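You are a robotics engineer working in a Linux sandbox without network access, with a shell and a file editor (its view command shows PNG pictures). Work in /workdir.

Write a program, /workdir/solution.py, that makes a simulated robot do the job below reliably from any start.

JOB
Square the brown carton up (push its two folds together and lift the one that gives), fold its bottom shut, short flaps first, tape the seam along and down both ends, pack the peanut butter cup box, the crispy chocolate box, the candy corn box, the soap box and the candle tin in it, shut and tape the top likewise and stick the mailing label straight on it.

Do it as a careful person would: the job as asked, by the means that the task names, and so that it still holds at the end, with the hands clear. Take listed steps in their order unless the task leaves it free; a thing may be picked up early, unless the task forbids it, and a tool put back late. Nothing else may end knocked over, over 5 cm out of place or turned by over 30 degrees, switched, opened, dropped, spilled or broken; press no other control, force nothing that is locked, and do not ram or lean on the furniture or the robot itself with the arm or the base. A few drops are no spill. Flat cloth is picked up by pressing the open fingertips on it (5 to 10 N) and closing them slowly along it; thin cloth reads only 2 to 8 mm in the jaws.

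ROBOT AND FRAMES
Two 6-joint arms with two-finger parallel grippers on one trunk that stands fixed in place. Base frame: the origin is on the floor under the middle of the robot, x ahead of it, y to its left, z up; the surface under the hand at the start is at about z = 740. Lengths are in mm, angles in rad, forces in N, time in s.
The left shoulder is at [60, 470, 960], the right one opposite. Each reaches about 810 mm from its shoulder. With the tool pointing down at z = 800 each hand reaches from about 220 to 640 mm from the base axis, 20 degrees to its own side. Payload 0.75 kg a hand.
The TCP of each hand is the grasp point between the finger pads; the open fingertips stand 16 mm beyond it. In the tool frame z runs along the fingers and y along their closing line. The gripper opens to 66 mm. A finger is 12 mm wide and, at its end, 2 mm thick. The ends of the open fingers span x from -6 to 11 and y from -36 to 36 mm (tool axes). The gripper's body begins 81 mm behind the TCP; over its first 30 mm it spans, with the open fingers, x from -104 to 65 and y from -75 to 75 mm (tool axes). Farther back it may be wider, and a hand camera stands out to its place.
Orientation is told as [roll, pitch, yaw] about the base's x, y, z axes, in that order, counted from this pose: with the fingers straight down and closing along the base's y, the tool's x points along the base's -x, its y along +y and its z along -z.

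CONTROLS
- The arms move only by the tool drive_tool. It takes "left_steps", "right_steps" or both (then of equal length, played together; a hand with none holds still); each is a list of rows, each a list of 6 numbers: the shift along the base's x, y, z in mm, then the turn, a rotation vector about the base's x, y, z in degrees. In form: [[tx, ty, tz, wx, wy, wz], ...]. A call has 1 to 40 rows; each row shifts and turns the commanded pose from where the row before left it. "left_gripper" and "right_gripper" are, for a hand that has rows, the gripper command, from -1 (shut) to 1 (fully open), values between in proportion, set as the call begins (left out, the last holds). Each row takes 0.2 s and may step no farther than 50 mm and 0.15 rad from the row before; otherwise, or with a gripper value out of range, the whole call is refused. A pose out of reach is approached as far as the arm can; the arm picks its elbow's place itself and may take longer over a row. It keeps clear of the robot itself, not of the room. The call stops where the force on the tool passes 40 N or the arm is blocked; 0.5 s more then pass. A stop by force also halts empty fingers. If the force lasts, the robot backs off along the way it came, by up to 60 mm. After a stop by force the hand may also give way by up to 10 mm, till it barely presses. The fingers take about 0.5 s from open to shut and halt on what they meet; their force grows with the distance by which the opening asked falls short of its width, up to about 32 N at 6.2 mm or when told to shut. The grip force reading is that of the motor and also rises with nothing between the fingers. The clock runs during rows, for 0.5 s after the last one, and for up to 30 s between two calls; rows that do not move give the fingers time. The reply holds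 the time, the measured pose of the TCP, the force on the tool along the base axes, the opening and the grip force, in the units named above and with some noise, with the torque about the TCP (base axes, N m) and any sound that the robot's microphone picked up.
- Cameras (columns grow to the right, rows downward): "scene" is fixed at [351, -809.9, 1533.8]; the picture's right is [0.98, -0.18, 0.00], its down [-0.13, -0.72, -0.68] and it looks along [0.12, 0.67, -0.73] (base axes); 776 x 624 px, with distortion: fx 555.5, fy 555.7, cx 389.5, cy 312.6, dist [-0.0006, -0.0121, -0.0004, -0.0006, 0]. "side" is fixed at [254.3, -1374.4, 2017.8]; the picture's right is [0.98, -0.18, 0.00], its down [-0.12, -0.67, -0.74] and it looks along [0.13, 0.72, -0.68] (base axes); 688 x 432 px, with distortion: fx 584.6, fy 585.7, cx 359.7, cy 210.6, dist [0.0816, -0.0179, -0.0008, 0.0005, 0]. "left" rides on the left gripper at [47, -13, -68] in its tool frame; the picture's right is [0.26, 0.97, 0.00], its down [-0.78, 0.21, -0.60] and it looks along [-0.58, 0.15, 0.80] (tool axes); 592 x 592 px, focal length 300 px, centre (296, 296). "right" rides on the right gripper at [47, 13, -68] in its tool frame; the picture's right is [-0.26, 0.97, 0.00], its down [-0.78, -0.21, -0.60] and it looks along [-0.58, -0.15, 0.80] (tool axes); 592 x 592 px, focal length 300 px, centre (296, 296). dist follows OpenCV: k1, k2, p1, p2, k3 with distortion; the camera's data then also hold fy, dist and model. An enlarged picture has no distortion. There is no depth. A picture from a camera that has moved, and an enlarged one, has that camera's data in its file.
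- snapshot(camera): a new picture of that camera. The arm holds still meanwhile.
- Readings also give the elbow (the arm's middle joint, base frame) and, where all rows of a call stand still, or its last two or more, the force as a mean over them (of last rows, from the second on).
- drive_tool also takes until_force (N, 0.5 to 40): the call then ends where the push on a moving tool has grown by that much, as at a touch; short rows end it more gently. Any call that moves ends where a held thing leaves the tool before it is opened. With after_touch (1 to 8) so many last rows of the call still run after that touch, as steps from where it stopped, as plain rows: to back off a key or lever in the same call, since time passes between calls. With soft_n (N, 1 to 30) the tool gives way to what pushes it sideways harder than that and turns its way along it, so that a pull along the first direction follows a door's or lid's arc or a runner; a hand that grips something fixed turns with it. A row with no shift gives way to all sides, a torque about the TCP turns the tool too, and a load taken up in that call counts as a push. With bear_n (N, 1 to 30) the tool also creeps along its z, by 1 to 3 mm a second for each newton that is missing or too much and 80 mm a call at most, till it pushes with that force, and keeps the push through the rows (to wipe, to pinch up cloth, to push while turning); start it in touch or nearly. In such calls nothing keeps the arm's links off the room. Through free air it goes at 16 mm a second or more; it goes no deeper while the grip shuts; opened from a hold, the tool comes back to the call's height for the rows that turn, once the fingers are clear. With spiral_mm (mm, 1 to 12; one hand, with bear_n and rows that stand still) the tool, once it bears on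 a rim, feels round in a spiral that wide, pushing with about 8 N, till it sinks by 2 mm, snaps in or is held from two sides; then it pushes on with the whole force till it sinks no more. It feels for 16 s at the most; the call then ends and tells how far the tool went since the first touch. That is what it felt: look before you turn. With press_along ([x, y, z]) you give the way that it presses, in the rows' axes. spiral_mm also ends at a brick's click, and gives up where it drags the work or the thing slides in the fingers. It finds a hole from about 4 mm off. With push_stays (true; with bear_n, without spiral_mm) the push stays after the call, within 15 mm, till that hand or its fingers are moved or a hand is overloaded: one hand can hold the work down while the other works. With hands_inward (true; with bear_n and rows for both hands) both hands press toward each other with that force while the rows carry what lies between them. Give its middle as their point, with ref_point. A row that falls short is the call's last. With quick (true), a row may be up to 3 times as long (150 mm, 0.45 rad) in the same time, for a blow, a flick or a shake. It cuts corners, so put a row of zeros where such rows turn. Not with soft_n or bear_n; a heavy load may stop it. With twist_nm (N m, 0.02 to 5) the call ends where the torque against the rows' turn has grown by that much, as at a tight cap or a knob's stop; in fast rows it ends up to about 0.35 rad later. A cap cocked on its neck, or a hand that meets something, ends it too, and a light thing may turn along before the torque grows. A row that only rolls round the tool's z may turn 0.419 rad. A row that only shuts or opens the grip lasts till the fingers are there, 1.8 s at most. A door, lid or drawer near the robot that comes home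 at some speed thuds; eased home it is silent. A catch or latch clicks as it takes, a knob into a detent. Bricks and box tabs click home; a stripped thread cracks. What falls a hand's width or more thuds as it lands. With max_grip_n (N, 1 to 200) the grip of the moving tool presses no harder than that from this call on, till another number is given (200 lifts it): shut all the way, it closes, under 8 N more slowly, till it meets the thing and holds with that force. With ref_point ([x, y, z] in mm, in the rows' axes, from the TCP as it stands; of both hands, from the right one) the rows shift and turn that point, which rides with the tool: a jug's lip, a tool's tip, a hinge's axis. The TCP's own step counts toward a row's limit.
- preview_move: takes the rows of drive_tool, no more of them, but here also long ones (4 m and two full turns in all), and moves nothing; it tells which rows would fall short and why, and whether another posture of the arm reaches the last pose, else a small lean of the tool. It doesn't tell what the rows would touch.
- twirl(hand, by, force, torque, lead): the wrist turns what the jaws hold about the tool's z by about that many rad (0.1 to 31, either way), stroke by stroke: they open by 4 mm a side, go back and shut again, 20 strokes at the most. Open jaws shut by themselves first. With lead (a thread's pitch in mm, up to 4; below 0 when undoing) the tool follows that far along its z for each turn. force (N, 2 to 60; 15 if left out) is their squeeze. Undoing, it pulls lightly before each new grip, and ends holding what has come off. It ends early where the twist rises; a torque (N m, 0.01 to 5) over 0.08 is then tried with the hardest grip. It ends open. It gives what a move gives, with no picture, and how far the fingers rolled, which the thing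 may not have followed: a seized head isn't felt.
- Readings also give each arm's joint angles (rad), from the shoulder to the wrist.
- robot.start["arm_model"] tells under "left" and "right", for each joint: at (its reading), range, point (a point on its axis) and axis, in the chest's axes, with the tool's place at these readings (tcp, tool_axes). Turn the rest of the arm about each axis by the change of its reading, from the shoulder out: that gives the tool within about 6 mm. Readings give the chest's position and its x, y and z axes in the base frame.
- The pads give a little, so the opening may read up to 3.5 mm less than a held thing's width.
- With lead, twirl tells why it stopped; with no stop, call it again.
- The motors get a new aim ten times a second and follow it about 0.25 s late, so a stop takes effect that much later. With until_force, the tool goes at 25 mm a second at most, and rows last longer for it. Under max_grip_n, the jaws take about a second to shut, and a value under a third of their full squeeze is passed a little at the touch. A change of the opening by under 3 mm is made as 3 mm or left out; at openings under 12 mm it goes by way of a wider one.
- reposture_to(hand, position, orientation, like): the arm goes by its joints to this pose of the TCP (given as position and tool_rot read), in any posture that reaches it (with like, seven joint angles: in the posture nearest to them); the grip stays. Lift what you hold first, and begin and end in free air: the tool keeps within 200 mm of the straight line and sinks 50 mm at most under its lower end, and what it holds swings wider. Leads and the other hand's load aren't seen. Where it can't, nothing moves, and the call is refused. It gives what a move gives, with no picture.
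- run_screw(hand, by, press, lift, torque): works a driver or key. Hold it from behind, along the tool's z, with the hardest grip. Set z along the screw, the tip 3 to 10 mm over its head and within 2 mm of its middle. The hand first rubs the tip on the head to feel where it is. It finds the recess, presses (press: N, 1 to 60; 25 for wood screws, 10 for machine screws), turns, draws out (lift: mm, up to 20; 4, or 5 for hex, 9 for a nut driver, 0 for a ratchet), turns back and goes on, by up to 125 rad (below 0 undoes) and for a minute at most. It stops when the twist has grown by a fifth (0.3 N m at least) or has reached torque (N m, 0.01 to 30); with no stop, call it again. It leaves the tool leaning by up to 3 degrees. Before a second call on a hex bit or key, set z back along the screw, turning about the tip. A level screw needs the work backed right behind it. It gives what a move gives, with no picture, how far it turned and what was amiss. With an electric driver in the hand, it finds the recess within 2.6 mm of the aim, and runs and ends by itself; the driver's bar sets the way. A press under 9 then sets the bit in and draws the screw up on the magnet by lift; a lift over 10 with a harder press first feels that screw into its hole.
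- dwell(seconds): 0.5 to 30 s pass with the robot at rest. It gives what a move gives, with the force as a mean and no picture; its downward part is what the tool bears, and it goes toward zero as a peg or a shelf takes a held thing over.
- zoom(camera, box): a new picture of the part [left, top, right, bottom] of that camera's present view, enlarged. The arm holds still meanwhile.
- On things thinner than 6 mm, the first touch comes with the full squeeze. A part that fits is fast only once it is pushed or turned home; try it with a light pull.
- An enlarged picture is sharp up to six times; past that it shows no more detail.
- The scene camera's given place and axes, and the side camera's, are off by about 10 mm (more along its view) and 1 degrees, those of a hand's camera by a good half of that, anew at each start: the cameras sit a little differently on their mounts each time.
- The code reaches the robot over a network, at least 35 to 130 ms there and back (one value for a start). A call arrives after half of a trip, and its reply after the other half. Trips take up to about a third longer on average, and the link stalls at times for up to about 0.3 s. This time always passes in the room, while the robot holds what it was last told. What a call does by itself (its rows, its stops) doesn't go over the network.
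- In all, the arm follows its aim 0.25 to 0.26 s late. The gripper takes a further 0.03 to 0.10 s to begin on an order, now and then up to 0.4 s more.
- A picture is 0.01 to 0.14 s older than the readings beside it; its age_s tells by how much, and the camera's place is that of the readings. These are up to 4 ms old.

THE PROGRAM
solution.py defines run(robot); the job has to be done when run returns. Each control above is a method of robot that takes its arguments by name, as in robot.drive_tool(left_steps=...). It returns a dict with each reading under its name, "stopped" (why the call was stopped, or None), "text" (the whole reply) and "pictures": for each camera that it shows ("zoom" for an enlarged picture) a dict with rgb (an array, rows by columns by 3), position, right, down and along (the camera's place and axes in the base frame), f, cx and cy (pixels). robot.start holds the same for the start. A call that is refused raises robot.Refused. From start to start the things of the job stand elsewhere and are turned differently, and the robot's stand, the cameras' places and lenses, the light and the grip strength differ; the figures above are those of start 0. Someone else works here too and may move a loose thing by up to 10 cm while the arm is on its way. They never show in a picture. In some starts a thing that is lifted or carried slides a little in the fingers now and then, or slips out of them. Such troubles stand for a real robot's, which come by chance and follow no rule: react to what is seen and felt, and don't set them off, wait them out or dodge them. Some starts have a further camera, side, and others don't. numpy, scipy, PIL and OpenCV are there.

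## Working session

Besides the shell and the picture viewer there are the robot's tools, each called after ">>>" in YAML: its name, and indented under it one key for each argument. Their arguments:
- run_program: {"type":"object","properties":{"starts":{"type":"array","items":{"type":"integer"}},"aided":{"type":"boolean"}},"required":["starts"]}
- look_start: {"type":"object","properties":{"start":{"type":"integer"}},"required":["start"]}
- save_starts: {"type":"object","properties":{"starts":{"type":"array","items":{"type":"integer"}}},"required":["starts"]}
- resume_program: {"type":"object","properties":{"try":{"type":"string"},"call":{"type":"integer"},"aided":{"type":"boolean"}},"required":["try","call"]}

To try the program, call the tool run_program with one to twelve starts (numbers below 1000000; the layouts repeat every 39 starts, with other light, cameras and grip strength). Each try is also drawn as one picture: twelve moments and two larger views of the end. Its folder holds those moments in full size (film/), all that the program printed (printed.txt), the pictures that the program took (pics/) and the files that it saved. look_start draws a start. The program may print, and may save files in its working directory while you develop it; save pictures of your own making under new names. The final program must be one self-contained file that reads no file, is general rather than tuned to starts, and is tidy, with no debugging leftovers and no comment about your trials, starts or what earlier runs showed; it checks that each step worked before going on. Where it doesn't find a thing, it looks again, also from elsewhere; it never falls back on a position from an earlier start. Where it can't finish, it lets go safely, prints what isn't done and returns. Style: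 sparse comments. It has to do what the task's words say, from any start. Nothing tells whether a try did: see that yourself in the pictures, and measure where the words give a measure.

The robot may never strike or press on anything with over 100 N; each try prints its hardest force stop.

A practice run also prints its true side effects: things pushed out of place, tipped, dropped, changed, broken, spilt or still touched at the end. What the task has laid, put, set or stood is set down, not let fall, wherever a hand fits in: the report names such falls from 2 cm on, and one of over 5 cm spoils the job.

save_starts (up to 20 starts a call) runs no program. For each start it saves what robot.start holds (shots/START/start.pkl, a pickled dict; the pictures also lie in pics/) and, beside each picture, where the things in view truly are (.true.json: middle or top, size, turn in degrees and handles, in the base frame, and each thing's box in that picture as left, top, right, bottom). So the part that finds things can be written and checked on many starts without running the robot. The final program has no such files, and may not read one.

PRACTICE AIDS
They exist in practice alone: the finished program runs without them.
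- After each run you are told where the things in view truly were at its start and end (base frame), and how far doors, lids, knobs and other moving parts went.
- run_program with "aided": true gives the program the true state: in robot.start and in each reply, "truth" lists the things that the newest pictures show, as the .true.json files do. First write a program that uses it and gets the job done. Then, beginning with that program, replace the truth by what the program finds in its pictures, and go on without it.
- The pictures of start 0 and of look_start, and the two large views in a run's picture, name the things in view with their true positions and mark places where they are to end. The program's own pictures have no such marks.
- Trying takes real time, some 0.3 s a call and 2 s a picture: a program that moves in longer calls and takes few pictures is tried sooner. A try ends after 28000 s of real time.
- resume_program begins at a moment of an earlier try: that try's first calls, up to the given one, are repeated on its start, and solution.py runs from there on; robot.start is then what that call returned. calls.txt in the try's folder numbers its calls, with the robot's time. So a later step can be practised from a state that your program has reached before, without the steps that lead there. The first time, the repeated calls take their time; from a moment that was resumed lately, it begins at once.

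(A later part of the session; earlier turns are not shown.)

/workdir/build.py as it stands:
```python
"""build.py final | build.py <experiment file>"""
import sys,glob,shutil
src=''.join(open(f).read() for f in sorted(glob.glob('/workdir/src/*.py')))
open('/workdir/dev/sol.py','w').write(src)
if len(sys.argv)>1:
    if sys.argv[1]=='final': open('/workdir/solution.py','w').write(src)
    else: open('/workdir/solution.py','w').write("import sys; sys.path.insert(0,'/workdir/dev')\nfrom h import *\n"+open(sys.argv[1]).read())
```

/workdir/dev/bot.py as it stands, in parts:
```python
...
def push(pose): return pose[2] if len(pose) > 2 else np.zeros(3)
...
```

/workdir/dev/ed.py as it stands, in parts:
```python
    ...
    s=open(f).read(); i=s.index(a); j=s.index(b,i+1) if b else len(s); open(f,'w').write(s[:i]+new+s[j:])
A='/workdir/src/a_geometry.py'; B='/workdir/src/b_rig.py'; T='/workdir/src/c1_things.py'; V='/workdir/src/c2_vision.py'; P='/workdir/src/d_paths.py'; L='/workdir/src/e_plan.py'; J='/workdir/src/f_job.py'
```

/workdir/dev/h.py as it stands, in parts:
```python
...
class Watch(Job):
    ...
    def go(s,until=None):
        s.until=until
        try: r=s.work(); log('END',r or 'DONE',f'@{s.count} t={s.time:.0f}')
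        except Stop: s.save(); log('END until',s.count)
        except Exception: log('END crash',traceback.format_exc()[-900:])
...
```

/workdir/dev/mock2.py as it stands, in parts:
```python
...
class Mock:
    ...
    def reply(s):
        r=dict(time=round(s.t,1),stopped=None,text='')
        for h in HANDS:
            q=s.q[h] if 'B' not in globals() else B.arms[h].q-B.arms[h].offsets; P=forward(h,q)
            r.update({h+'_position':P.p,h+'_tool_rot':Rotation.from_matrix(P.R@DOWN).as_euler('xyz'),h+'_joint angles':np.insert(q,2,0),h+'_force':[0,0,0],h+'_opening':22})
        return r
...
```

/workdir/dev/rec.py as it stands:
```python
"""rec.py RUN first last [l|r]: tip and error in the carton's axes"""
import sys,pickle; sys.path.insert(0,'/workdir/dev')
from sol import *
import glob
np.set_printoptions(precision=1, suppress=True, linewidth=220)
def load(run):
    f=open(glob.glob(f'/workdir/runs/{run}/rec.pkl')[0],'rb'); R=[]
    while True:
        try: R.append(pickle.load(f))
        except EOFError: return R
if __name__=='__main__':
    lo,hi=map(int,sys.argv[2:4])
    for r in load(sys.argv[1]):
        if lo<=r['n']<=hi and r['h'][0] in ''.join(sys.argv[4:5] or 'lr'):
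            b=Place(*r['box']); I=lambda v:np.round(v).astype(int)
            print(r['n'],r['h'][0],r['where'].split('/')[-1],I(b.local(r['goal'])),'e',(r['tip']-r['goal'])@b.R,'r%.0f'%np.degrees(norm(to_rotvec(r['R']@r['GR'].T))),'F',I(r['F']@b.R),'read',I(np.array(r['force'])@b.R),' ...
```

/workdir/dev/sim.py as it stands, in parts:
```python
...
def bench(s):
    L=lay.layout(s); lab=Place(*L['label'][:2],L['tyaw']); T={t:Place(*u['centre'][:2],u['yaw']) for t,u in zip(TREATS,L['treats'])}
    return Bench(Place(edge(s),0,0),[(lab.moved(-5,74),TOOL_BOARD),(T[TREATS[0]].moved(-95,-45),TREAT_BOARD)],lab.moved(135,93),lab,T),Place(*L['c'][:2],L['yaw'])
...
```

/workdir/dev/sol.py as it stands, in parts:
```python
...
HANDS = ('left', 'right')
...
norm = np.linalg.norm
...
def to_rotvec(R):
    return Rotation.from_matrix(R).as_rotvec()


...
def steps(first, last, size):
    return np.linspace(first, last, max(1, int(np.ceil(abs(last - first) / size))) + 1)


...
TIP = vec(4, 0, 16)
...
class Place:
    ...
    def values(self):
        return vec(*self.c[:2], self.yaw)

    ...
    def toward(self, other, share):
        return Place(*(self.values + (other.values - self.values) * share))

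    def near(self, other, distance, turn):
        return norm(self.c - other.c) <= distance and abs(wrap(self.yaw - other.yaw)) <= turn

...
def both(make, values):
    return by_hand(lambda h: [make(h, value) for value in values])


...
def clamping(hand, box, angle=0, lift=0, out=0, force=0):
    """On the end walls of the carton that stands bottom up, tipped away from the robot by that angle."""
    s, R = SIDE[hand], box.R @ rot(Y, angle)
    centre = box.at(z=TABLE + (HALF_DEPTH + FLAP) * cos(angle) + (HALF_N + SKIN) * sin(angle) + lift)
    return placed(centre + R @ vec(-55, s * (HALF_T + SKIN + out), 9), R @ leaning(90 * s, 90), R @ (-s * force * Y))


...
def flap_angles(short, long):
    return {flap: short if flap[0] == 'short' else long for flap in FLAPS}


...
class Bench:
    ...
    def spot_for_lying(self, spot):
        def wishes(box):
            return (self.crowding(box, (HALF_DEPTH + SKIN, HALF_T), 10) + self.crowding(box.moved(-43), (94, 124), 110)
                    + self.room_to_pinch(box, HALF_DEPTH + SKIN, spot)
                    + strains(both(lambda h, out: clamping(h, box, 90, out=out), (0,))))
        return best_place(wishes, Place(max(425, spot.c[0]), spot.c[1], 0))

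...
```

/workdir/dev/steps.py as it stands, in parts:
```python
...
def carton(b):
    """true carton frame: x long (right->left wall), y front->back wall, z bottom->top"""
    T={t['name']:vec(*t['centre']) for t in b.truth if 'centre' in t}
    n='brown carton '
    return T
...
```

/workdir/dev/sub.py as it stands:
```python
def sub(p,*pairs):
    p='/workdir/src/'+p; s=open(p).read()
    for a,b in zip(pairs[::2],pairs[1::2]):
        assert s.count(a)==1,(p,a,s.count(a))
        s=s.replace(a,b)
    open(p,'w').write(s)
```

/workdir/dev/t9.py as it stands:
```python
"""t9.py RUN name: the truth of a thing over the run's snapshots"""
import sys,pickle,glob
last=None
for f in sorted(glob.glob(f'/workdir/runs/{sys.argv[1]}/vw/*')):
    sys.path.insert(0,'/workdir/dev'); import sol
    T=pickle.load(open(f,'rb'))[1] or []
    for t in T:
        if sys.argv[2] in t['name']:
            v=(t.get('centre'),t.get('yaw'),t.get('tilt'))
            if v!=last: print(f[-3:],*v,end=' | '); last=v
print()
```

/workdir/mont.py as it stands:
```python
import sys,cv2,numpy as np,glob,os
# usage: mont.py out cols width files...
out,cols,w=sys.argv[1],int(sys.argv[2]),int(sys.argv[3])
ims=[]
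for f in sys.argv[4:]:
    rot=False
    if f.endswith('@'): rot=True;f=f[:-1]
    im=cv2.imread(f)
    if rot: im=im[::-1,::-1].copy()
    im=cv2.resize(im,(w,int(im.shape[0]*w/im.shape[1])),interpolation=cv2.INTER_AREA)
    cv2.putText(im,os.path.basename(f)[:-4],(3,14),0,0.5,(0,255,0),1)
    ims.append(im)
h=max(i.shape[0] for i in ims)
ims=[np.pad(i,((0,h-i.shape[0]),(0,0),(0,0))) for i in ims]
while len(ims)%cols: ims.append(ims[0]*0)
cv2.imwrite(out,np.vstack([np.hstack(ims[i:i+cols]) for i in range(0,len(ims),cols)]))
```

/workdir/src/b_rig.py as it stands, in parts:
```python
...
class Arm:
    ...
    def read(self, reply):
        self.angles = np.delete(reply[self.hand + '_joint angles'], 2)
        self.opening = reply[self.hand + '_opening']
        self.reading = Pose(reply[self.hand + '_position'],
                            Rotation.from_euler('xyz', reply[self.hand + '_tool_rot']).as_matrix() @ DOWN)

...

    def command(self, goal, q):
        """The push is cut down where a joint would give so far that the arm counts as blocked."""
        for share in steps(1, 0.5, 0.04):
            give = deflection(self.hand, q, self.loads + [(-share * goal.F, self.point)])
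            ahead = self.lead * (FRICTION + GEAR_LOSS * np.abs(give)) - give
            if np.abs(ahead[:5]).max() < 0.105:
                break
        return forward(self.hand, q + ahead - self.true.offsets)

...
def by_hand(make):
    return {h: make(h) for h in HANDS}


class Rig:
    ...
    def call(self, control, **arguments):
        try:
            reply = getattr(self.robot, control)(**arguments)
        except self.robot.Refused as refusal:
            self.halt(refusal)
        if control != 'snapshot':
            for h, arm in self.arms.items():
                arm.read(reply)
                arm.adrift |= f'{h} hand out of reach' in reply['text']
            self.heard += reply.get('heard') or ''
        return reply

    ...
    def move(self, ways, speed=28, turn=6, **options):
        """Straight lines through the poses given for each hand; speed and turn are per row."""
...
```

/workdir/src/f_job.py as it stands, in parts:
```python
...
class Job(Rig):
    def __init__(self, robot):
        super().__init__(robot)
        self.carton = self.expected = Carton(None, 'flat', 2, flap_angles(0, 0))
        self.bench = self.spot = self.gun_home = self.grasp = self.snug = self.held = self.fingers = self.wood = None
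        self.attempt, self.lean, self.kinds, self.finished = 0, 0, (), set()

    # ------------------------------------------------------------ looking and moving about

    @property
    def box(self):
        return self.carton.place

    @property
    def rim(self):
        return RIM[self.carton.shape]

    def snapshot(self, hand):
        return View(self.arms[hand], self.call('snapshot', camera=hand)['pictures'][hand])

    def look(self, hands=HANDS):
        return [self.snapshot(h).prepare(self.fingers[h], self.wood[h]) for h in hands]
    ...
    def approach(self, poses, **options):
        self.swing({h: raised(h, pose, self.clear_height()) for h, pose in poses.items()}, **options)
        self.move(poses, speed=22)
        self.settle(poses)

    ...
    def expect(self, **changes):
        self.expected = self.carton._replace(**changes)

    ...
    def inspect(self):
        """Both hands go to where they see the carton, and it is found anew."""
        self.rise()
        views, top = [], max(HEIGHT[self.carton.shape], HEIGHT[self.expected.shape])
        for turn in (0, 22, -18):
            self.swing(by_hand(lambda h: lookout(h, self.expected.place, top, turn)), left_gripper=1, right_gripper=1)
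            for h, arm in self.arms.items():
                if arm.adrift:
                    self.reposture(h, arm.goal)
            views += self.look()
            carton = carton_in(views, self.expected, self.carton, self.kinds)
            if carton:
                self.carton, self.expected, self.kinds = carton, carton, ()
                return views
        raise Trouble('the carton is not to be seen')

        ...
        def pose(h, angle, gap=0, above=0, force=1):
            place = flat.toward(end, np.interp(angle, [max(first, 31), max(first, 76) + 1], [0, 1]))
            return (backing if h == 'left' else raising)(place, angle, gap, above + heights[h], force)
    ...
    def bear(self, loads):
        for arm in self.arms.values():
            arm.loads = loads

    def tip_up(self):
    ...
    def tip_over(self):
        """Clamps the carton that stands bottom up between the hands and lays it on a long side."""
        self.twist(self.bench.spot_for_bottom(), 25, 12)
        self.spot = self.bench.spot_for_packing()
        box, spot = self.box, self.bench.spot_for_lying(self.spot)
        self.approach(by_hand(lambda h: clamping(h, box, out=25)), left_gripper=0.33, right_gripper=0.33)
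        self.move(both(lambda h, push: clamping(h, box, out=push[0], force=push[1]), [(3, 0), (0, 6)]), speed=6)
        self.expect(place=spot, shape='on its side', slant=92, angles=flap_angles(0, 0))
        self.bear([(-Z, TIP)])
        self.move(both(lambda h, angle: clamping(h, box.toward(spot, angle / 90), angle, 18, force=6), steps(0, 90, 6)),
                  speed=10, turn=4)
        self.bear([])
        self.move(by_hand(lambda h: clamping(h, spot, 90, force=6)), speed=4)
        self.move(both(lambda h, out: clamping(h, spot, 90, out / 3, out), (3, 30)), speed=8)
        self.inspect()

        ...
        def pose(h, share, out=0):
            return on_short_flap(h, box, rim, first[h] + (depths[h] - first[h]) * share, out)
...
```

```bash
cd /workdir && cat > dev/t20.py <<'E'
"""t20.py RUNGLOB: orientation error (deg) of each hand at the inspect moves"""
import sys,glob,os
from rec import *
for d in sorted(glob.glob('/workdir/runs/'+sys.argv[1])):
    R=load(os.path.basename(d))
    for h in HANDS:
        print(os.path.basename(d)[-3:],h[0],' '.join(f"{r['n']}:"*(len(sys.argv)>2)+f"{np.degrees(norm(to_rotvec(r['R']@r['GR'].T))):.1f}" for r in R if r['h']==h and r['where'].endswith('inspect')))
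E
./py dev/t20.py '111_start136' 1; ./py dev/t20.py '11[01]_start*' | cut -c1-150
```

```text
136 l 25:0.5 44:0.4 63:0.5 82:0.5 92:0.7 113:0.4 125:0.5 134:0.3 147:0.3 157:0.5 221:0.2 236:0.4 247:0.2 250:0.5 262:5.4 292:0.5 317:0.2 343:0.3 369:0.4 405:0.4 416:0.3 436:0.4 448:0.2 517:0.4 551:0.1 562:0.4
136 r 25:0.5 44:0.7 63:0.4 82:0.5 92:0.1 113:0.3 125:0.5 134:0.5 147:0.5 157:0.4 221:0.4 236:0.4 247:0.3 250:0.3 262:3.4 292:3.1 317:3.1 343:3.0 369:2.9 405:2.9 416:3.6 436:3.7 448:3.5 517:3.4 551:3.3 562:3.2
117 l 0.5 0.5 0.1 0.5 0.6 0.5 0.3 0.6 0.3 0.3 0.3 0.5 0.3 0.4 0.2 0.4 0.4 0.6 0.4 0.3 0.2 0.7 0.4 0.3 0.2
117 r 0.6 0.5 0.5 0.6 0.3 0.9 0.6 0.3 0.8 0.3 0.8 0.1 0.3 0.4 0.3 0.5 0.5 0.6 0.6 0.6 0.4 0.5 0.3 0.5 0.3
120 l 0.5 0.4 0.4 0.2 0.5 0.5 0.3 0.4 1.4 0.2 0.4 0.3 0.8 0.2 0.6 0.2 0.3 0.4 0.3
120 r 0.5 0.5 0.7 0.3 0.3 0.6 0.3 0.3 1.0 0.6 0.5 0.4 0.2 0.7 0.4 0.3 0.4 0.5 0.3
124 l 0.3 0.3 0.4 0.5 0.1 0.4 0.3 0.3 0.4 0.2 0.6 0.5 0.4 0.1 0.5 0.5 0.3 0.2 0.9 0.3 0.3 0.4
124 r 0.4 0.3 0.3 0.5 0.6 0.3 0.5 0.4 0.5 0.2 0.4 0.2 0.1 0.2 0.4 0.4 0.6 0.5 0.4 0.5 0.4 0.3
127 l 0.5 0.1 0.8 0.7 0.4 0.5 0.3 0.2 0.3 0.1 0.6 0.6 0.4 0.6 0.5 0.5 0.1 0.4 0.9 0.7 0.6 0.3
127 r 0.6 0.6 0.5 0.4 0.2 0.5 0.3 0.4 0.4 0.2 0.4 0.1 0.4 0.3 0.3 0.4 0.6 0.7 0.6 0.4 0.6 0.4
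129 l 0.7 0.6 0.2 0.4 0.3 0.6 0.5 0.3 0.4 0.2 0.6 0.6 0.6 0.3 0.4 0.5 0.5 0.4 0.4 0.3 0.5 0.4 0.5 0.4
129 r 0.5 0.4 0.3 0.4 0.4 0.4 0.3 0.5 0.5 0.2 0.5 0.4 0.5 0.4 0.4 0.4 0.7 0.6 0.4 0.1 0.8 0.1 0.3 0.2
137 l 0.5 0.6 0.3 0.4 0.5 0.7 0.5 0.3 0.2 0.1 0.4 0.6 0.3 0.3 0.4 0.4 0.3 0.4 0.9 0.5 0.6 0.4
137 r 0.6 0.4 0.2 0.5 0.5 0.3 0.2 0.4 0.4 0.2 0.4 0.3 0.3 0.1 0.1 0.3 0.5 0.6 0.4 0.3 0.6 0.5
151 l 0.4 0.3 0.7 0.5 0.4 0.5 0.6 0.2 0.6 0.1 0.6 0.5 0.5 0.6 0.6 0.8 0.6 0.5 0.6 0.3 0.5 0.3 0.4
151 r 0.4 0.3 0.4 0.4 0.5 0.2 0.3 0.5 0.4 0.3 0.5 0.4 0.2 0.2 0.3 1.0 0.1 0.5 0.3 0.1 0.6 0.6 0.3
153 l 0.2 0.3 0.4 0.5 0.3 0.2 0.3 0.3 0.1 0.6 0.5 0.2 0.6 0.4 0.3 0.2 0.5 0.5 0.7 0.2 0.4 0.4 0.4 0.6
153 r 0.6 0.5 0.6 0.3 0.2 0.1 1.0 0.3 0.4 0.4 0.5 0.3 0.3 0.4 0.5 0.4 0.3 0.3 0.7 0.5 0.4 0.1 0.5 0.5
118 l 0.4 0.6 0.6 0.4 0.3 0.7 0.4 0.4 0.2 0.6 0.3 0.6 0.6 0.4 0.4 0.4 0.6 0.3 0.5 0.1 0.6 0.3 0.5
118 r 0.5 0.2 0.4 0.4 0.4 0.3 0.5 0.3 0.3 0.4 0.3 0.4 0.2 0.4 0.5 0.5 0.5 0.6 0.4 0.4 0.4 0.4 0.2
122 l 0.3 0.3 0.3 0.6 0.5 0.4 0.4 0.2 0.1 0.6 0.2 0.5 1.2 0.5 0.5 0.5 0.5 0.5 0.5 0.5 0.2 0.6 0.5 0.3
122 r 0.4 0.6 0.3 0.3 0.6 0.3 0.3 0.4 0.3 0.4 0.2 0.4 1.1 0.2 0.0 0.1 0.0 0.1 0.5 0.5 0.4 0.3 0.2 0.2
125 l 0.2 0.1 0.5 0.4 0.2 0.2 0.5 0.3 2.0 0.1 0.3 0.2 0.5 0.3 0.3 0.4 0.3 0.3 0.5 0.4 0.5 0.5 0.3 0.2
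125 r 0.6 0.3 0.3 0.2 0.3 0.5 0.4 0.6 1.0 0.3 0.6 0.3 0.3 0.3 0.5 0.4 0.4 0.5 0.4 0.5 0.5 0.5 0.4 0.2
128 l 0.4 0.4 0.2 0.4 0.4 0.5 0.4 0.5 0.0 0.7 0.2 0.5 0.5 0.5 0.4 0.5 0.6 0.5 0.5 0.4 1.1 0.9 0.4 0.6
128 r 0.8 0.7 0.3 0.5 0.2 0.2 0.5 0.6 0.6 0.4 0.4 0.3 0.5 0.1 0.3 0.4 0.3 0.3 0.6 0.5 0.6 0.4 0.3 0.4
130 l 0.7 0.4 0.4 0.6 0.2 0.2 0.4 0.4 0.3 0.2 0.6 0.4 0.4 0.5 0.3 0.6 0.5 0.2 0.8 0.2 0.3 0.6
130 r 0.3 0.2 0.5 0.3 0.4 0.6 0.2 0.4 0.3 0.2 0.4 0.3 0.4 0.4 0.5 0.6 0.4 0.4 0.3 0.5 0.4 0.5
131 l 0.6 0.4 0.5 0.5 0.3 0.4 0.4 0.3 0.5 0.4 0.5 0.5 0.4 0.6 0.6 0.5 0.6 0.6 0.9 0.5 0.2 0.3
131 r 0.5 0.4 0.2 0.3 0.2 0.1 0.4 0.4 0.3 0.2 0.3 0.3 0.4 0.1 0.4 0.5 0.4 0.4 0.5 0.4 0.2 0.3
132 l 0.5 0.3 0.2 0.5 0.5 0.5 0.2 0.2 0.4 0.3 0.6 0.5 0.5 0.4 0.7 0.5 0.4 0.3 1.0 0.7 0.4 0.4
132 r 0.4 0.6 0.4 0.3 0.4 0.4 0.5 0.2 0.6 0.3 0.4 0.4 0.6 0.6 0.6 0.6 0.5 0.5 0.5 0.4 0.3 0.2
133 l 0.5 0.3 0.3 0.3 0.3 0.5 0.3 0.3 0.5 0.4 0.4 0.5 0.4 0.5 0.4 0.4 0.3 0.3 1.0 0.4 0.2 0.1
133 r 0.5 0.2 0.3 0.4 0.2 0.2 0.3 0.2 0.3 0.3 0.4 0.2 0.2 0.2 0.2 0.2 0.4 0.3 0.4 0.2 0.2 0.2
134 l 0.5 0.4 0.3 0.6 0.4 0.3 0.4 0.3 0.4 0.0 0.6 0.5 0.2 0.4 0.6 0.4 0.5 0.3 0.6 0.7 0.3 0.2
134 r 0.3 0.7 0.6 0.6 0.3 0.1 0.5 0.7 0.3 0.4 0.6 0.1 0.2 0.4 0.6 0.5 0.9 0.5 0.6 0.3 0.6 0.6
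136 l 0.5 0.4 0.5 0.5 0.7 0.4 0.5 0.3 0.3 0.5 0.2 0.4 0.2 0.5 5.4 0.5 0.2 0.3 0.4 0.4 0.3 0.4 0.2 0.4 0.1 0.4
136 r 0.5 0.7 0.4 0.5 0.1 0.3 0.5 0.5 0.5 0.4 0.4 0.4 0.3 0.3 3.4 3.1 3.1 3.0 2.9 2.9 3.6 3.7 3.5 3.4 3.3 3.2
138 l 0.5 0.5 0.2 0.4 0.2 0.6 0.4 0.3 0.3 0.3 0.4 0.2 0.3 0.1 0.4 0.3 0.4 0.2 0.5 0.3 0.2 0.1
138 r 0.5 0.5 0.2 0.5 0.5 0.1 0.5 0.4 0.5 0.2 0.4 0.2 0.2 0.2 0.3 0.2 0.8 0.5 0.5 0.3 0.4 0.3
140 l 0.3 0.3 0.3 0.4 0.4 0.2 0.3 0.4 0.3 0.3 0.2 0.6 0.5 0.2 0.5 0.5 0.1 0.1 0.8 0.6 0.5 0.3
140 r 0.6 0.5 0.3 0.4 0.4 0.4 0.3 0.4 0.5 0.2 0.4 0.3 0.5 0.2 0.3 0.2 0.6 0.5 0.6 0.4 0.3 0.3
```

```bash
cd /workdir && ./py dev/rec.py 111_start136 252 263 lr q | cut -c1-140; grep -h "TEXT" runs/1{07,08,09,10,11}_start*/log.txt | cut -c1-170; grep -E "on i|upri" runs/111_start136/log.txt | head -3 | cut -c1-150
```

```text
253 l approach [-139  122  942] e [ 0.5 -0.3  0.3] r0 F [0 0 0] read [1 0 1] o66 [ 174   21  211 -111  138  231] 
253 r approach [-139 -121  942] e [-0.5  1.4 -1.5] r1 F [0 0 0] read [0 1 1] o66 [ 169   25  204 -116  137  237] 
254 l approach [-139  121  880] e [ 0.2 -0.2  0.1] r0 F [0 0 0] read [ 0 -1  1] o66 [ 174   37  214 -115  130  249] 
254 r approach [-139 -122  880] e [-0.5  0.2  0.1] r1 F [0 0 0] read [-1  0  2] o66 [ 169   40  207 -120  130  254] 
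255 l tip_up [-83 121 854] e [-7.4 -0.6  3.8] r5 F [0 0 0] read [0 3 2] o66 [ 161   47  216 -132  126  260] 
255 r tip_up [ -83 -121  854] e [-6.7  1.6  4.9] r3 F [0 0 0] read [-3 -5  8] o66 [ 158   52  207 -139  130  267] 
256 l tip_up [-83 121 854] e [-5.7 -0.3  4. ] r5 F [0 0 0] read [0 4 2] o2 [ 161   48  216 -132  126  262] 
256 r tip_up [ -83 -121  854] e [-6.4  2.   5.3] r3 F [0 0 0] read [-3 -4  8] o2 [ 158   52  207 -139  130  266] 
257 l tip_up [ 52 121 894] e [-6.2  1.6  6.1] r5 F [0 0 0] read [-4  4 -2] o2 [ 68  62 118  26 159  69] 
257 r tip_up [  54 -122  894] e [-6.9  1.6  3.1] r3 F [0 0 0] read [-7 -5 -1] o2 [ 72  78  90  24 174  78] 
258 l tip_up [ 52 121 874] e [-5.8  2.8  8.4] r5 F [0 0 0] read [-1  3  7] o2 [ 67  64 120  26 155  68] 
258 r tip_up [  54 -122  874] e [-7.8  3.1  8.7] r4 F [0 0 0] read [ 1  1 15] o2 [ 72  78  94  24 170  78] 
259 l tip_up [ 52 121 874] e [-8.4  0.2  2.5] r5 F [0 0 0] read [-1  0  0] o66 [ 68  65 121  26 154  67] 
259 r tip_up [  54 -122  874] e [-5.7 -0.   1.2] r3 F [0 0 0] read [-1 -1  1] o66 [ 72  79  94  24 169  78] 
260 l tip_up [ 59 121 914] e [-8.6 -0.1  5.7] r5 F [0 0 0] read [ 1 -1 -2] o66 [ 68  63 109  26 167  70] 
260 r tip_up [  61 -122  914] e [-4.8 -0.1  2.7] r3 F [0 0 0] read [-2 -3  0] o66 [ 71  80  78  24 184  82] 
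261 l rise [ 59 121 954] e [-7.5  0.2  4.4] r5 F [0 0 0] read [ 0 -1 -3] o66 [ 67  62  99  26 178  72] 
261 r rise [  54 -128  954] e [-4.6  0.2  1.7] r3 F [0 0 0] read [ 1  1 -2] o66 [ 71  76  74  24 192  83] 
262 l inspect [ -14  166 1045] e [-8.6  0.1  2.9] r5 F [0 0 0] read [ 3 -3  1] o66 [ 77 -21 186  18 105 -38] 
262 r inspect [ -18 -167 1045] e [-5.7  1.  -0.3] r3 F [0 0 0] read [3 3 1] o66 [ 79 -12 178  20 105 -29] 
  TEXT 255 tip_up left hand OOR: row 6 (row 6: the arm would meet the robot's body; short by 4.0 mm and 0.035 rad)
-- lay the carton on its side @226 t=502
  [252] on i [341.9  18.7   1.6] d[-83.1   0.4] 2 sl92  s0.40*
-- stand it upright @252 t=566
```

```bash
cd /workdir && ./py dev/rec.py 111_start136 237 250 lr | cut -c1-120; ./py dev/t9.py 111_start136 "brown carton" | cut -c1-900; sed -n '/lay the carton/,/stand it upr/p' runs/111_start136/log.txt | cut -c1-200
```

```text
239 l approach [ -55  149 1008] e [ 0.6  0.6 -1.9] r1 F [0 0 0] read [ 1 -1  2] o44 
239 r approach [ -55 -148 1008] e [-0.2  0.1 -0.3] r0 F [0 0 0] read [0 0 2] o44 
240 l approach [-55 148 886] e [ 1.6  1.3 -0.4] r1 F [0 0 0] read [-2  1  2] o44 
240 r approach [ -55 -148  886] e [ 0.8  0.6 -0.4] r0 F [0 0 0] read [-2 -1  3] o44 
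241 l approach [-55 148 886] e [-0.9 -1.  -0.3] r0 F [0 0 0] read [ 1 -1 -4] o44 
242 l tip_over [-55 123 886] e [-1.9 -1.4 -1.3] r1 F [ 0 -6  0] read [-3 13  2] o44 
242 r tip_over [ -55 -124  886] e [ 3.1 -0.6 -1.2] r1 F [0 6 0] read [ -1 -12   2] o44 
243 l tip_over [ 54 140 902] e [-1.  -0.6  0.6] r0 F [ 0 -6  0] read [-4  5  2] o44 
243 r tip_over [  49 -107  902] e [-1.   0.6 -0. ] r0 F [0 6 0] read [-3 -6  1] o44 
244 l tip_over [ 54 140 884] e [1.8 1.4 1.9] r0 F [ 0 -6  0] read [-3  5  3] o44 
244 r tip_over [  49 -107  884] e [1.2 0.3 2.5] r0 F [0 6 0] read [-3 -5  4] o44 
245 l tip_over [ 54 170 894] e [-3.  -1.4 -4.1] r1 F [0 0 0] read [ 3 -1 -4] o44 
245 r tip_over [  48 -137  894] e [-0.7 -0.1 -4.1] r0 F [0 0 0] read [ 3  2 -4] o44 
246 l rise [  54  170 1008] e [ 0.2 -0.1 -2.9] r1 F [0 0 0] read [ 1  0 -3] o44 
246 r rise [  48 -137 1008] e [ 1.2 -0.3 -3.3] r1 F [0 0 0] read [-1  0 -3] o44 
247 l inspect [ -16  183 1123] e [ 0.  -0.2 -1.2] r0 F [0 0 0] read [ 1 -1 -2] o66 
247 r inspect [ -17 -149 1123] e [ 1.   1.8 -1.8] r0 F [0 0 0] read [ 0  0 -2] o66 
250 l inspect [ -74  149 1123] e [ 0.3 -0.4 -2.2] r0 F [0 0 0] read [ 2 -4  3] o66 
250 r inspect [ -75 -114 1123] e [-0.1 -0.3 -3.1] r0 F [0 0 0] read [3 3 3] o66 
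004 [339.0, 111.0, 742.0] -97.0 0 | 004 None -97.0 None | 004 [343.0, 146.0, 749.0] None None | 004 [432.0, 135.0, 749.0] None None | 004 [254.0, 158.0, 749.0] None None | 004 [432.0, 100.0, 742.0] None None | 005 [339.0, 111.0, 742.0] -97.0 0 | 005 None -97.0 None | 005 [343.0, 146.0, 749.0] None None | 005 [432.0, 135.0, 749.0] None None | 005 [402.0, -103.0, 745.0] None None | 005 [254.0, 158.0, 749.0] None None | 007 None -97.0 None | 010 [339.0, 111.0, 742.0] -97.0 0 | 010 None -97.0 None | 010 [343.0, 146.0, 749.0] None None | 010 [432.0, 135.0, 749.0] None None | 010 [254.0, 158.0, 749.0] None None | 010 [432.0, 100.0, 742.0] None None | 011 [339.0, 111.0, 742.0] -97.0 0 | 011 None -97.0 None | 011 [343.0, 146.0, 749.0] None None | 011 [432.0, 135.0, 749.0] None None | 011 [254.0, 158.0, 749.0] None None | 011 [402.0, -103.0, 745.0] None None | 013 [339.0, 111.0, 742.0] -97.0 0 | 
-- lay the carton on its side @226 t=502
  [252] on i [341.9  18.7   1.6] d[-83.1   0.4] 2 sl92  s0.40*
-- stand it upright @252 t=566
```

```bash
cd /workdir && ./py dev/pv.py 111_start136 3 420 237 238 248 249 251 252 && grep -h " on i " runs/1{07,08,09,10,11}_start*/log.txt | cut -c1-90
```

```text
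  [205] on i [426.9  17.4  -0.9] d[ 1.9 -0.9] -1 sl92  s0.28
  [315] on i [419.4  18.   -3.6] d[-5.6 -0.3] -4 sl92  s0.31
  [250] on i [427.2  20.1  -0.9] d[2.2 1.8] -1 sl90  s0.29
  [205] on i [416.2 -24.7  -0.9] d[-8.8 -1.2] -1 sl92  s0.34*
  [188] on i [421.6  27.8  -0.7] d[-3.4 -0.6] -1 sl92  s0.36
  [190] on i [426.6  16.4  -0.5] d[ 1.6 -1.9] -0 sl92  s0.37
  [204] on i [421.2  17.7  -1.6] d[-3.8 -0.1] -2 sl92  s0.29
  [236] on i [423.1  31.3  -1.3] d[-1.9 -1.6] -1 sl92  s0.35
  [324] on i [405.3  17.5  -3.7] d[-19.7  -0.3] -4 sl92  s0.28
  [198] on i [418.1  17.5   0. ] d[-6.9 -2.2] 0 sl92  s0.29
  [205] on i [426.6  14.9  -0.4] d[ 1.6 -2.5] -0 sl92  s0.35
  [196] on i [424.4  16.1  -0. ] d[-0.6 -2.2] -0 sl92  s0.33
  [192] on i [424.9  18.3  -0.4] d[-0.1  0. ] -0 sl92  s0.30
  [226] on i [427.   25.8   0.4] d[ 1.9 -2.1] 0 sl92  s0.28
  [206] on i [424.1  16.3  -0. ] d[-0.9 -1.9] -0 sl92  s0.29
  [221] on i [425.   16.1  -0.1] d[ 0.  -2.2] -0 sl92  s0.37
  [233] on i [425.6  16.1   0.1] d[ 0.6 -2.2] 0 sl92  s0.35
  [194] on i [426.2  16.4  -0.7] d[ 1.2 -1.9] -1 sl92  s0.28
  [206] on i [420.6  17.7  -0.7] d[-4.4 -0.6] -1 sl92  s0.28
  [210] on i [423.2  16.4  -0.8] d[-1.8 -1.9] -1 sl92  s0.27
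  [184] on i [395.3  17.   -2.1] d[-29.7  -1.2] -2 sl92  s0.29
  [197] on i [421.2  19.8   0. ] d[-3.8  1.6] 0 sl92  s0.29 ERR[1.1 3.1] -0.0 wall88
  [252] on i [341.9  18.7   1.6] d[-83.1   0.4] 2 sl92  s0.40*
  [202] on i [409.7  17.   -0.7] d[-15.3  -1.3] -1 sl92  s0.30
  [213] on i [421.9  18.3   0. ] d[-3.1  0. ] 0 sl92  s0.26
```

View /workdir/v/a.png

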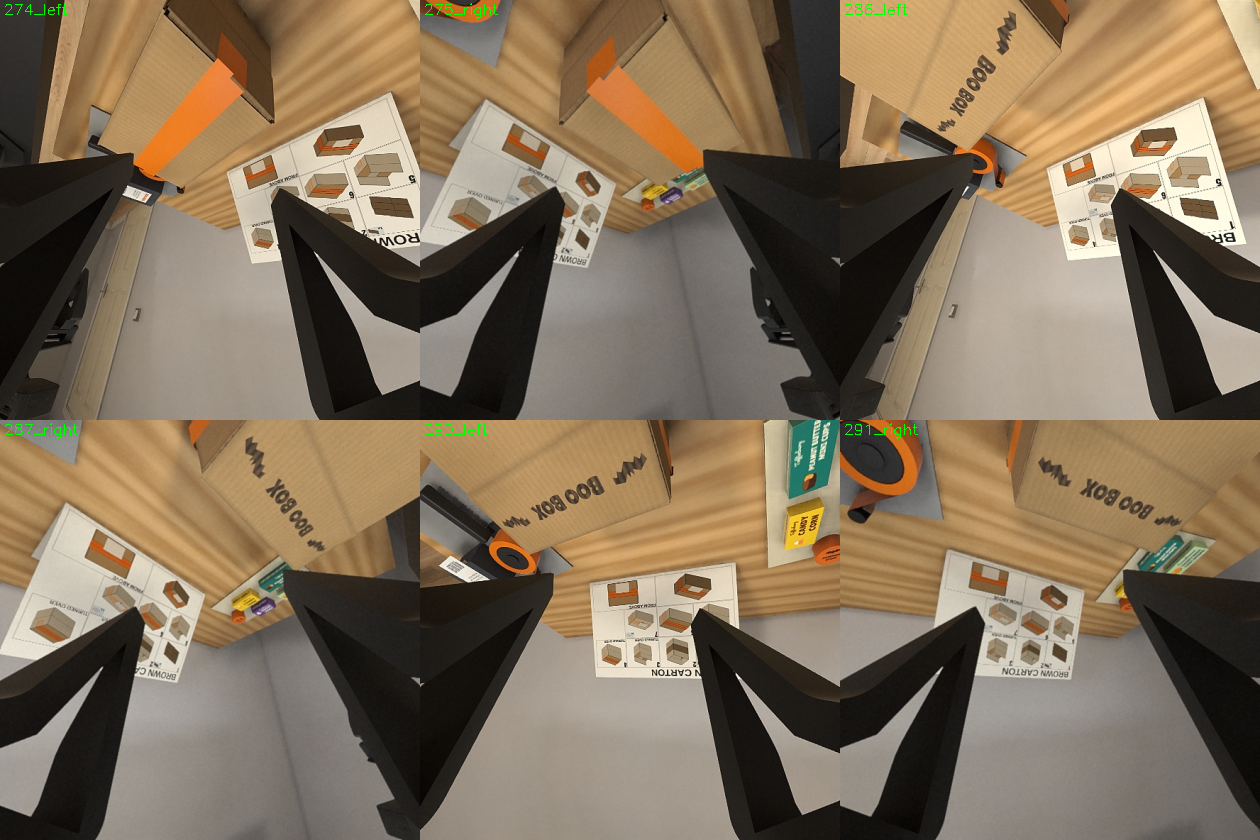

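```bash
cd /workdir && cp -r src src_bak_0430 && cat > /tmp/e.py <<'E'
from sub import sub
sub('b_rig.py', """                arm.adrift |= f'{h} hand out of reach' in reply['text']
""", """                arm.adrift |= 'out of reach' in reply['text']
""", """            for h, arm in self.arms.items():
                arm.read(reply)
""", """            for arm in self.arms.values():
                arm.read(reply)
""", """    def command(self, goal, q):""", """    @property
    def skew(self):
        return np.degrees(norm(to_rotvec(self.goal.R @ self.pose.R.T)))

    def command(self, goal, q):""")
sub('f_job.py', "                if arm.adrift:\n", "                if arm.adrift or arm.skew > 1.8:\n",
'''        box, spot = self.box, self.bench.spot_for_lying(self.spot)
        self.approach(by_hand(lambda h: clamping(h, box, out=25)), left_gripper=0.33, right_gripper=0.33)
        self.move(both(lambda h, push: clamping(h, box, out=push[0], force=push[1]), [(3, 0), (0, 6)]), speed=6)
        self.expect(place=spot, shape='on its side', slant=92, angles=flap_angles(0, 0))
        self.bear([(-Z, TIP)])
        self.move(both(lambda h, angle: clamping(h, box.toward(spot, angle / 90), angle, 18, force=6), steps(0, 90, 6)),
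                  speed=10, turn=4)
        self.bear([])
        self.move(by_hand(lambda h: clamping(h, spot, 90, force=6)), speed=4)
''', '''        spot = self.bench.spot_for_lying(self.spot)
        self.carry_to_lie(spot, 0)
        if self.carton.shape == 'on its side' and not self.box.near(spot, 40, 12):
            self.carry_to_lie(spot, 90)

    def carry_to_lie(self, spot, first):
        box, force = self.box, 9
        self.approach(by_hand(lambda h: clamping(h, box, first, out=25)), left_gripper=0.33, right_gripper=0.33)
        self.move(by_hand(lambda h: [clamping(h, box, first, out=3), clamping(h, box, first, force=force)]), speed=6)
        self.expect(place=spot, shape='on its side', slant=92, angles=flap_angles(0, 0))
        self.bear([(-Z, TIP)])
        self.move(both(lambda h, share: clamping(h, box.toward(spot, share), first + (90 - first) * share, 18, force=force),
                       steps(0, 1, 0.07)), speed=10, turn=4)
        self.bear([])
        self.move(by_hand(lambda h: clamping(h, spot, 90, force=force)), speed=4)
''', '''"""Clamps the carton that stands bottom up between the hands and lays it on a long side."""''',
'''"""Clamps the carton that stands bottom up between the hands and lays it on a long side; again if it has slid."""''')
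E
./py /tmp/e.py && cat exp/r3.py exp/full.py; cat > exp/r4.py <<'E'
from h import *
def run(robot):
    Watch(robot,'111_start136',226).go(until='pack')
E
python3 build.py exp/r4.py; grep -E "lay the carton" runs/111_start133/log.txt
```

```text
class W(Watch):
    def drive(s,paths,**k):
        n=len(next(iter(paths.values())))
        for i in range(0,n,14):
            Watch.drive(s,{h:p[i:i+14] for h,p in paths.items()},**k)
            s.peek('x',at=(430,-330,830),r=260); g=true_gun(s.seen); log(s.count,s.arms['right'].tip,s.arms['right'].angles*1,g)
        if s.count>545: raise Stop
def run(robot):
    W(robot,'107_start87',504).go()
def run(robot):
    Watch(robot).go()
-- lay the carton on its side @165 t=389
```

>>> resume_program:
  try: "111_start136"
  call: 226
  aided: true

```text
start 136: the program ran to its end; ended at 587 s after 32 calls; force stops 0; side effects: none; picture: runs/112_start136/film.png
truly, at the start (base frame, mm): brown carton middle [339.0, 111.0, 742.0], turned -97.0 degrees; peanut butter cup box middle [479.0, 332.0, 760.0], turned -173.0 degrees; brown carton inside top [294.0, 117.0, 828.0], turned -97.0 degrees; crispy chocolate box middle [468.0, 424.0, 759.0], turned -171.0 degrees; candy corn box middle [613.0, 348.0, 761.0], turned -176.0 degrees; soap box middle [597.0, 440.0, 761.0], turned -173.0 degrees; candle tin middle [694.0, 413.0, 764.0], turned 97.0 degrees; mailing label middle [454.0, -432.0, 821.0], turned -81.0 degrees; brown carton back wall middle [317.0, -57.0, 752.0], turned to 178.0 degrees (shut 90.0, open 0.0); brown carton back top flap middle [410.0, -69.0, 752.0], turned to 0.0 degrees (shut 90.0, open 0.0); brown carton right wall middle [313.0, -92.0, 745.0], turned to 2.0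 degrees (shut 90.0, open 0.0); brown carton back bottom flap middle [224.0, -45.0, 752.0], turned to 0.0 degrees (shut 90.0, open 0.0); brown carton front top flap middle [432.0, 100.0, 742.0], turned to 0.0 degrees (shut 90.0, open 0.0); brown carton left wall middle [343.0, 146.0, 749.0], turned to 2.0 degrees (shut 90.0, open 0.0); brown carton right bottom flap middle [223.0, -81.0, 745.0], turned to -0.0 degrees (shut 90.0, open 0.0); brown carton left top flap middle [432.0, 135.0, 749.0], turned to 0.0 degrees (shut 90.0, open 0.0)
truly, at the end (base frame, mm): brown carton middle [455.0, 20.0, 792.0], turned -90.0 degrees; peanut butter cup box middle [479.0, 332.0, 760.0], turned -173.0 degrees; brown carton inside top [368.0, 19.0, 748.0], turned -90.0 degrees; crispy chocolate box middle [468.0, 424.0, 759.0], turned -171.0 degrees; candy corn box middle [613.0, 348.0, 761.0], turned -176.0 degrees; soap box middle [597.0, 440.0, 761.0], turned -173.0 degrees; candle tin middle [694.0, 413.0, 764.0], turned 97.0 degrees; mailing label middle [454.0, -432.0, 821.0], turned -81.0 degrees; brown carton right top flap middle [370.0, -105.0, 882.0], turned to 0.7 degrees (shut 90.0, open 0.0); brown carton left top flap middle [367.0, 138.0, 882.0], turned to -0.2 degrees (shut 90.0, open 0.0); brown carton back top flap middle [282.0, 12.0, 886.0], turned to 0.2 degrees (shut 90.0, open 0.0); brown carton right wall middle [369.0, -106.0, 792.0], turned to 87.8 degrees (shut 90.0, open 0.0); brown carton left wall middle [367.0, 138.0, 792.0], turned to 87.8 degrees (shut 90.0, open 0.0); brown carton front top flap middle [454.0, 20.0, 886.0], turned to 1.0 degrees (shut 90.0, open 0.0); brown carton back wall middle [282.0, 12.0, 792.0], turned to 92.2 degrees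 (shut 90.0, open 0.0); brown carton right bottom flap middle [368.0, -63.0, 747.0], turned to 91.5 degrees (shut 90.0, open 0.0)
truly, parts that move: brown carton back wall turns from 90 (shut) to 0 (open) degrees: 178 at the start, 45 to 178 on the way, 92.2 at the end; brown carton back top flap turns from 90 (shut) to 0 (open) degrees: 0 at the start, -1.3 to 1.5 on the way, 0.2 at the end; brown carton right wall turns from 90 (shut) to 0 (open) degrees: 2 at the start, 2 to 135 on the way, 87.8 at the end; brown carton back bottom flap turns from 90 (shut) to 0 (open) degrees: 0 at the start, 0 to 90.4 on the way, 90.3 at the end; brown carton front top flap turns from 90 (shut) to 0 (open) degrees: 0 at the start, 0 to 2.4 on the way, 1 at the end; brown carton left wall turns from 90 (shut) to 0 (open) degrees: 2 at the start, 2 to 135 on the way, 87.8 at the end; brown carton right bottom flap turns from 90 (shut) to 0 (open) degrees: -0 at the start, -7 to 156.7 on the way, 91.5 at the end; brown carton left top flap turns from 90 (shut) to 0 (open) degrees: 0 at the start, -0.2 to 0.3 on the way, -0.2 at the end
```

```bash
cd /workdir && cat runs/112_start136/log.txt | cut -c1-150; ./py dev/rec.py 112_start136 241 246 lr | cut -c1-120
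```

```text
-- lay the carton on its side @226 t=502
  [246] on i [428.1  18.   -0.3] d[ 3.1 -0.3] -0 sl92  s0.33
-- stand it upright @246 t=555
END until 258
241 l carry_to_lie [ 54 140 884] e [2.5 1.7 2. ] r0 F [ 0 -9  0] read [-3 10  4] o44 
241 r carry_to_lie [  46 -107  884] e [-0.   1.5  4.3] r1 F [0 9 0] read [-5 -8  6] o43 
242 l carry_to_lie [ 54 170 894] e [-1.3 -0.9 -3.6] r1 F [0 0 0] read [ 3 -1 -4] o44 
242 r carry_to_lie [  45 -137  894] e [-0.6  0.6 -3.6] r0 F [0 0 0] read [ 4  1 -4] o44 
243 l rise [  54  170 1008] e [ 0.7  0.  -2.9] r0 F [0 0 0] read [ 1  0 -2] o44 
243 r rise [  45 -137 1008] e [ 0.5 -0.1 -2.4] r1 F [0 0 0] read [ 1  0 -2] o44 
244 l inspect [ -16  183 1123] e [ 0.2 -0.4 -1.2] r0 F [0 0 0] read [ 1  0 -1] o66 
244 r inspect [ -20 -148 1123] e [ 1.4  0.3 -0.4] r0 F [0 0 0] read [ 1  0 -2] o66 
```

```bash
cd /workdir; cat > dev/t21.py <<'E'
"""t21.py RUNGLOB: how far the carton ended from where it was expected, by step"""
import sys,glob,re,collections,numpy as np
D=collections.defaultdict(list)
for f in sorted(sum((glob.glob(f'/workdir/runs/{g}/log.txt') for g in sys.argv[1:]),[])):
    step=None;k=0
    for l in open(f):
        if l.startswith('--'): step=re.sub(r' (#\d+ )?@.*','',l[3:].strip());k=0
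        m=re.match(r'\s+\[\d+\] (flat|tube|bott|on i|upri) \[.*?\] d\[(.*?)\] (-?\d+) sl(\d+) (.*?) ?s(\d\.\d+)',l)
        if m: D[step,k].append((f.split('/')[-2][-3:],*map(float,m[2].split()),float(m[3]),float(m[6]),m[5]));k+=1
for (s,k),v in D.items():
    a=np.array([x[1:5] for x in v]); w=lambda i:f'{a[:,i].min():.0f}..{a[:,i].max():.0f}'
    fl=collections.defaultdict(list)
    for x in v:
        for n,t in re.findall(r'([sl][LR])(-?\d+)',x[5]): fl[n].append(int(t))
    print(f'{s[:30]:30} {k} n{len(v):2} dn {w(0):8} dt {w(1):8} yaw {w(2):7} s {a[:,3].min():.2f}',' '.join(f'{n}{min(t)}..{max(t)}' for n,t in fl.items()))
E
./py dev/t21.py '109_start*' '110_start*' '111_start*'
```

```text
square the carton up           0 n30 dn -6..10   dt -19..8   yaw -2..2   s 0.34 
square the carton up           1 n22 dn -15..4   dt -10..73  yaw -1..4   s 0.32 
square the carton up           2 n 4 dn -11..1   dt -12..-1  yaw -1..2   s 0.49 
stand it bottom up             0 n15 dn -6..2    dt -3..6    yaw -0..2   s 0.31 
fold the bottom's short flaps  0 n26 dn -1..3    dt -1..2    yaw -1..2   s 0.31 sL93..96 sR93..96
fold the bottom's long flaps   0 n26 dn -4..5    dt -5..3    yaw 2..9    s 0.34 lL54..54 lR51..54
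tape the bottom                0 n29 dn -16..2   dt -29..2   yaw -1..3   s 0.30 lL54..90 lR54..74
lay the carton on its side     0 n22 dn -83..15  dt -2..3    yaw -2..4   s 0.27 
lay the carton on its side     1 n 8 dn -20..2   dt -2..0    yaw -4..0   s 0.26 
fold the top's short flaps     0 n25 dn -3..2    dt -2..2    yaw -2..-0  s 0.32 sL57..63 sR92..96
fold the top's long flaps      0 n25 dn -4..0    dt -1..2    yaw 0..1    s 0.39 lL52..54 lR51..54
tape the top                   0 n26 dn -1..4    dt -3..2    yaw -1..1   s 0.33 lL78..78 lR72..72
tape the top                   1 n23 dn -12..0   dt -1..0    yaw -6..1   s 0.33 lL54..93 lR54..93
stand it upright               0 n15 dn -13..1   dt 1..4     yaw -1..-0  s 0.33 
pack the crispy chocolate box  0 n12 dn -7..-2   dt -1..1    yaw -1..1   s 0.31 
press the label down           0 n 5 dn -2..-1   dt -4..-2   yaw 0..1    s 0.33 
press the label down           1 n 1 dn -1..-1   dt -2..-2   yaw 0..0    s 0.41 
tape the bottom                1 n 6 dn -17..0   dt -37..2   yaw -2..1   s 0.32 lL54..90 lR72..74
tape the bottom                2 n 1 dn -12..-12 dt -38..-38 yaw -5..-5  s 0.31 
tape the bottom                3 n 1 dn -2..-2   dt -0..-0   yaw -0..-0  s 0.31 
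pack the candle tin            0 n 3 dn -0..0    dt 0..3     yaw -0..-0  s 0.30 
pack the soap box              0 n 1 dn -0..-0   dt 2..2     yaw 0..0    s 0.35 
```

```bash
cd /workdir && cat dev/t17.py; for f in runs/1{09,10,11}_start*/log.txt; do awk -v f=${f:5:12} '/^--/{s=$0} /tape the/{t=1} /^--/&&!/tape the/{t=0} t&&/ (bott|upri) /&&/lL/{match($0,/d\[[^]]*\] -?[0-9]+/); printf "%s %s %s | ", substr(f,10), substr(s,13,3), substr($0,RSTART,RLENGTH)} END{print ""}' $f; done
```

```text
"""wall B steps of every recorded pass"""
import sys,pickle,glob; sys.path.insert(0,'/workdir/dev')
from sol import *
def recs(run):
    R=[]
    with open(f'/workdir/runs/{run}/rec.pkl','rb') as f:
        while True:
            try: R.append(pickle.load(f))
            except EOFError: return R
for d in sorted(glob.glob(f'/workdir/runs/{sys.argv[1]}_*')):
    run=d.split('/')[-1]; out=[]; last=None
    for r in recs(run):
        if r['h']!='right' or not r['where'].endswith('/drive') and 0: continue
        w=r['where']
        if r['box'] is None: continue
        B=Place(*r['box']); g=B.local(r['goal']); e=(r['tip']-r['goal'])@B.R
        side=float(sys.argv[2])
        if 'roll' in w and 130<g[1]*side<145 and abs(g[0])<2:
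            top=929 if g[2]>860 else 845
            out.append(f"{g[2]-top:.0f}{'p' if norm(r['F'])>1 else ''}({e[1]:.0f},{e[2]:.0f},o{r['opening']-22:.1f}){''.join(x.strip()[0].upper() for x in (r['heard'] or '').split(',') if x)}"); last=r['n']
        elif out and r['n']>last+3: print(run[:3]+run[9:],last,' '.join(out)); out=[]
119 bot d[0.3 0.6] 1 | 119 top d[-0.4  0.3] 0 | 
123 bot d[-0.5  0.3] 0 | 123 top d[0. 0.] -0 | 
126 bot d[-0.3  1.2] 0 | 126 top d[0.1 0.1] -0 | 
139 bot d[-1.1  0.7] 0 | 139 top d[-0.7 -0.1] 0 | 
143 bot d[-1.8  1.3] 0 | 143 top d[-0.1  0. ] 0 | 
152 bot d[ 0.4 -2. ] -0 | 152 top d[-0.1  0.2] 0 | 
117 bot d[-2.1 -7. ] 2 | 117 bot d[-0.4 -1.7] 1 | 117 top d[ 0.1 -0.5] -0 | 
120 bot d[-1.   1.9] -0 | 
124 bot d[-1.7  1.5] 0 | 124 top d[ 0.  -0.4] -0 | 
127 bot d[-1.5 -1.9] 1 | 127 top d[-0.2 -0.9] 0 | 
129 bot d[-2.1 -0.1] 1 | 129 top d[-12.   -0.7] -6 | 129 top d[0.  0.4] 0 | 
137 bot d[-1.2  0.8] -0 | 137 top d[ 0.1 -0. ] -0 | 
151 bot d[-1.1 -0.9] 1 | 151 top d[-0.8 -0. ] 1 | 
153 bot d[-0.8  2. ] 0 | 153 top d[0.2 0.1] -0 | 
118 bot d[-1.3  0.7] 0 | 118 top d[-0.4 -0.3] 0 | 
122 bot d[0.1 0.7] 0 | 122 top d[0.5 0.2] -0 | 
125 bot d[-1.3  0.7] -0 | 125 top d[-0.2 -0.2] 0 | 
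128 bot d[-0.9  1.2] 1 | 128 top d[-1.  -0.3] 0 | 
130 bot d[-1.   0.5] -0 | 130 top d[ 0.2 -2.2] -1 | 
131 bot d[ 0.  -0.3] 1 | 131 top d[ 0.1 -0.2] -0 | 
132 bot d[-1.4 -2.6] 2 | 132 top d[-0.5  0. ] 0 | 
133 bot d[0.5 0.3] 0 | 133 top d[-0.5  0.1] -0 | 
134 bot d[-1.6  0.2] 1 | 134 top d[-0.3 -1.2] -0 | 
136 bot d[-0.7  0.4] 1 | 136 top d[0.3 0.1] -0 | 
138 bot d[-0.8  1.6] 1 | 138 top d[0.1 0.4] -0 | 
140 bot d[0.4 0.2] 0 | 140 top d[-0.2 -0.1] -0 | 
```

```bash
cd /workdir && python3 build.py exp/full.py && head -c 600 solution.py
```

```text
import sys; sys.path.insert(0,'/workdir/dev')
from h import *
def run(robot):
    Watch(robot).go()
```

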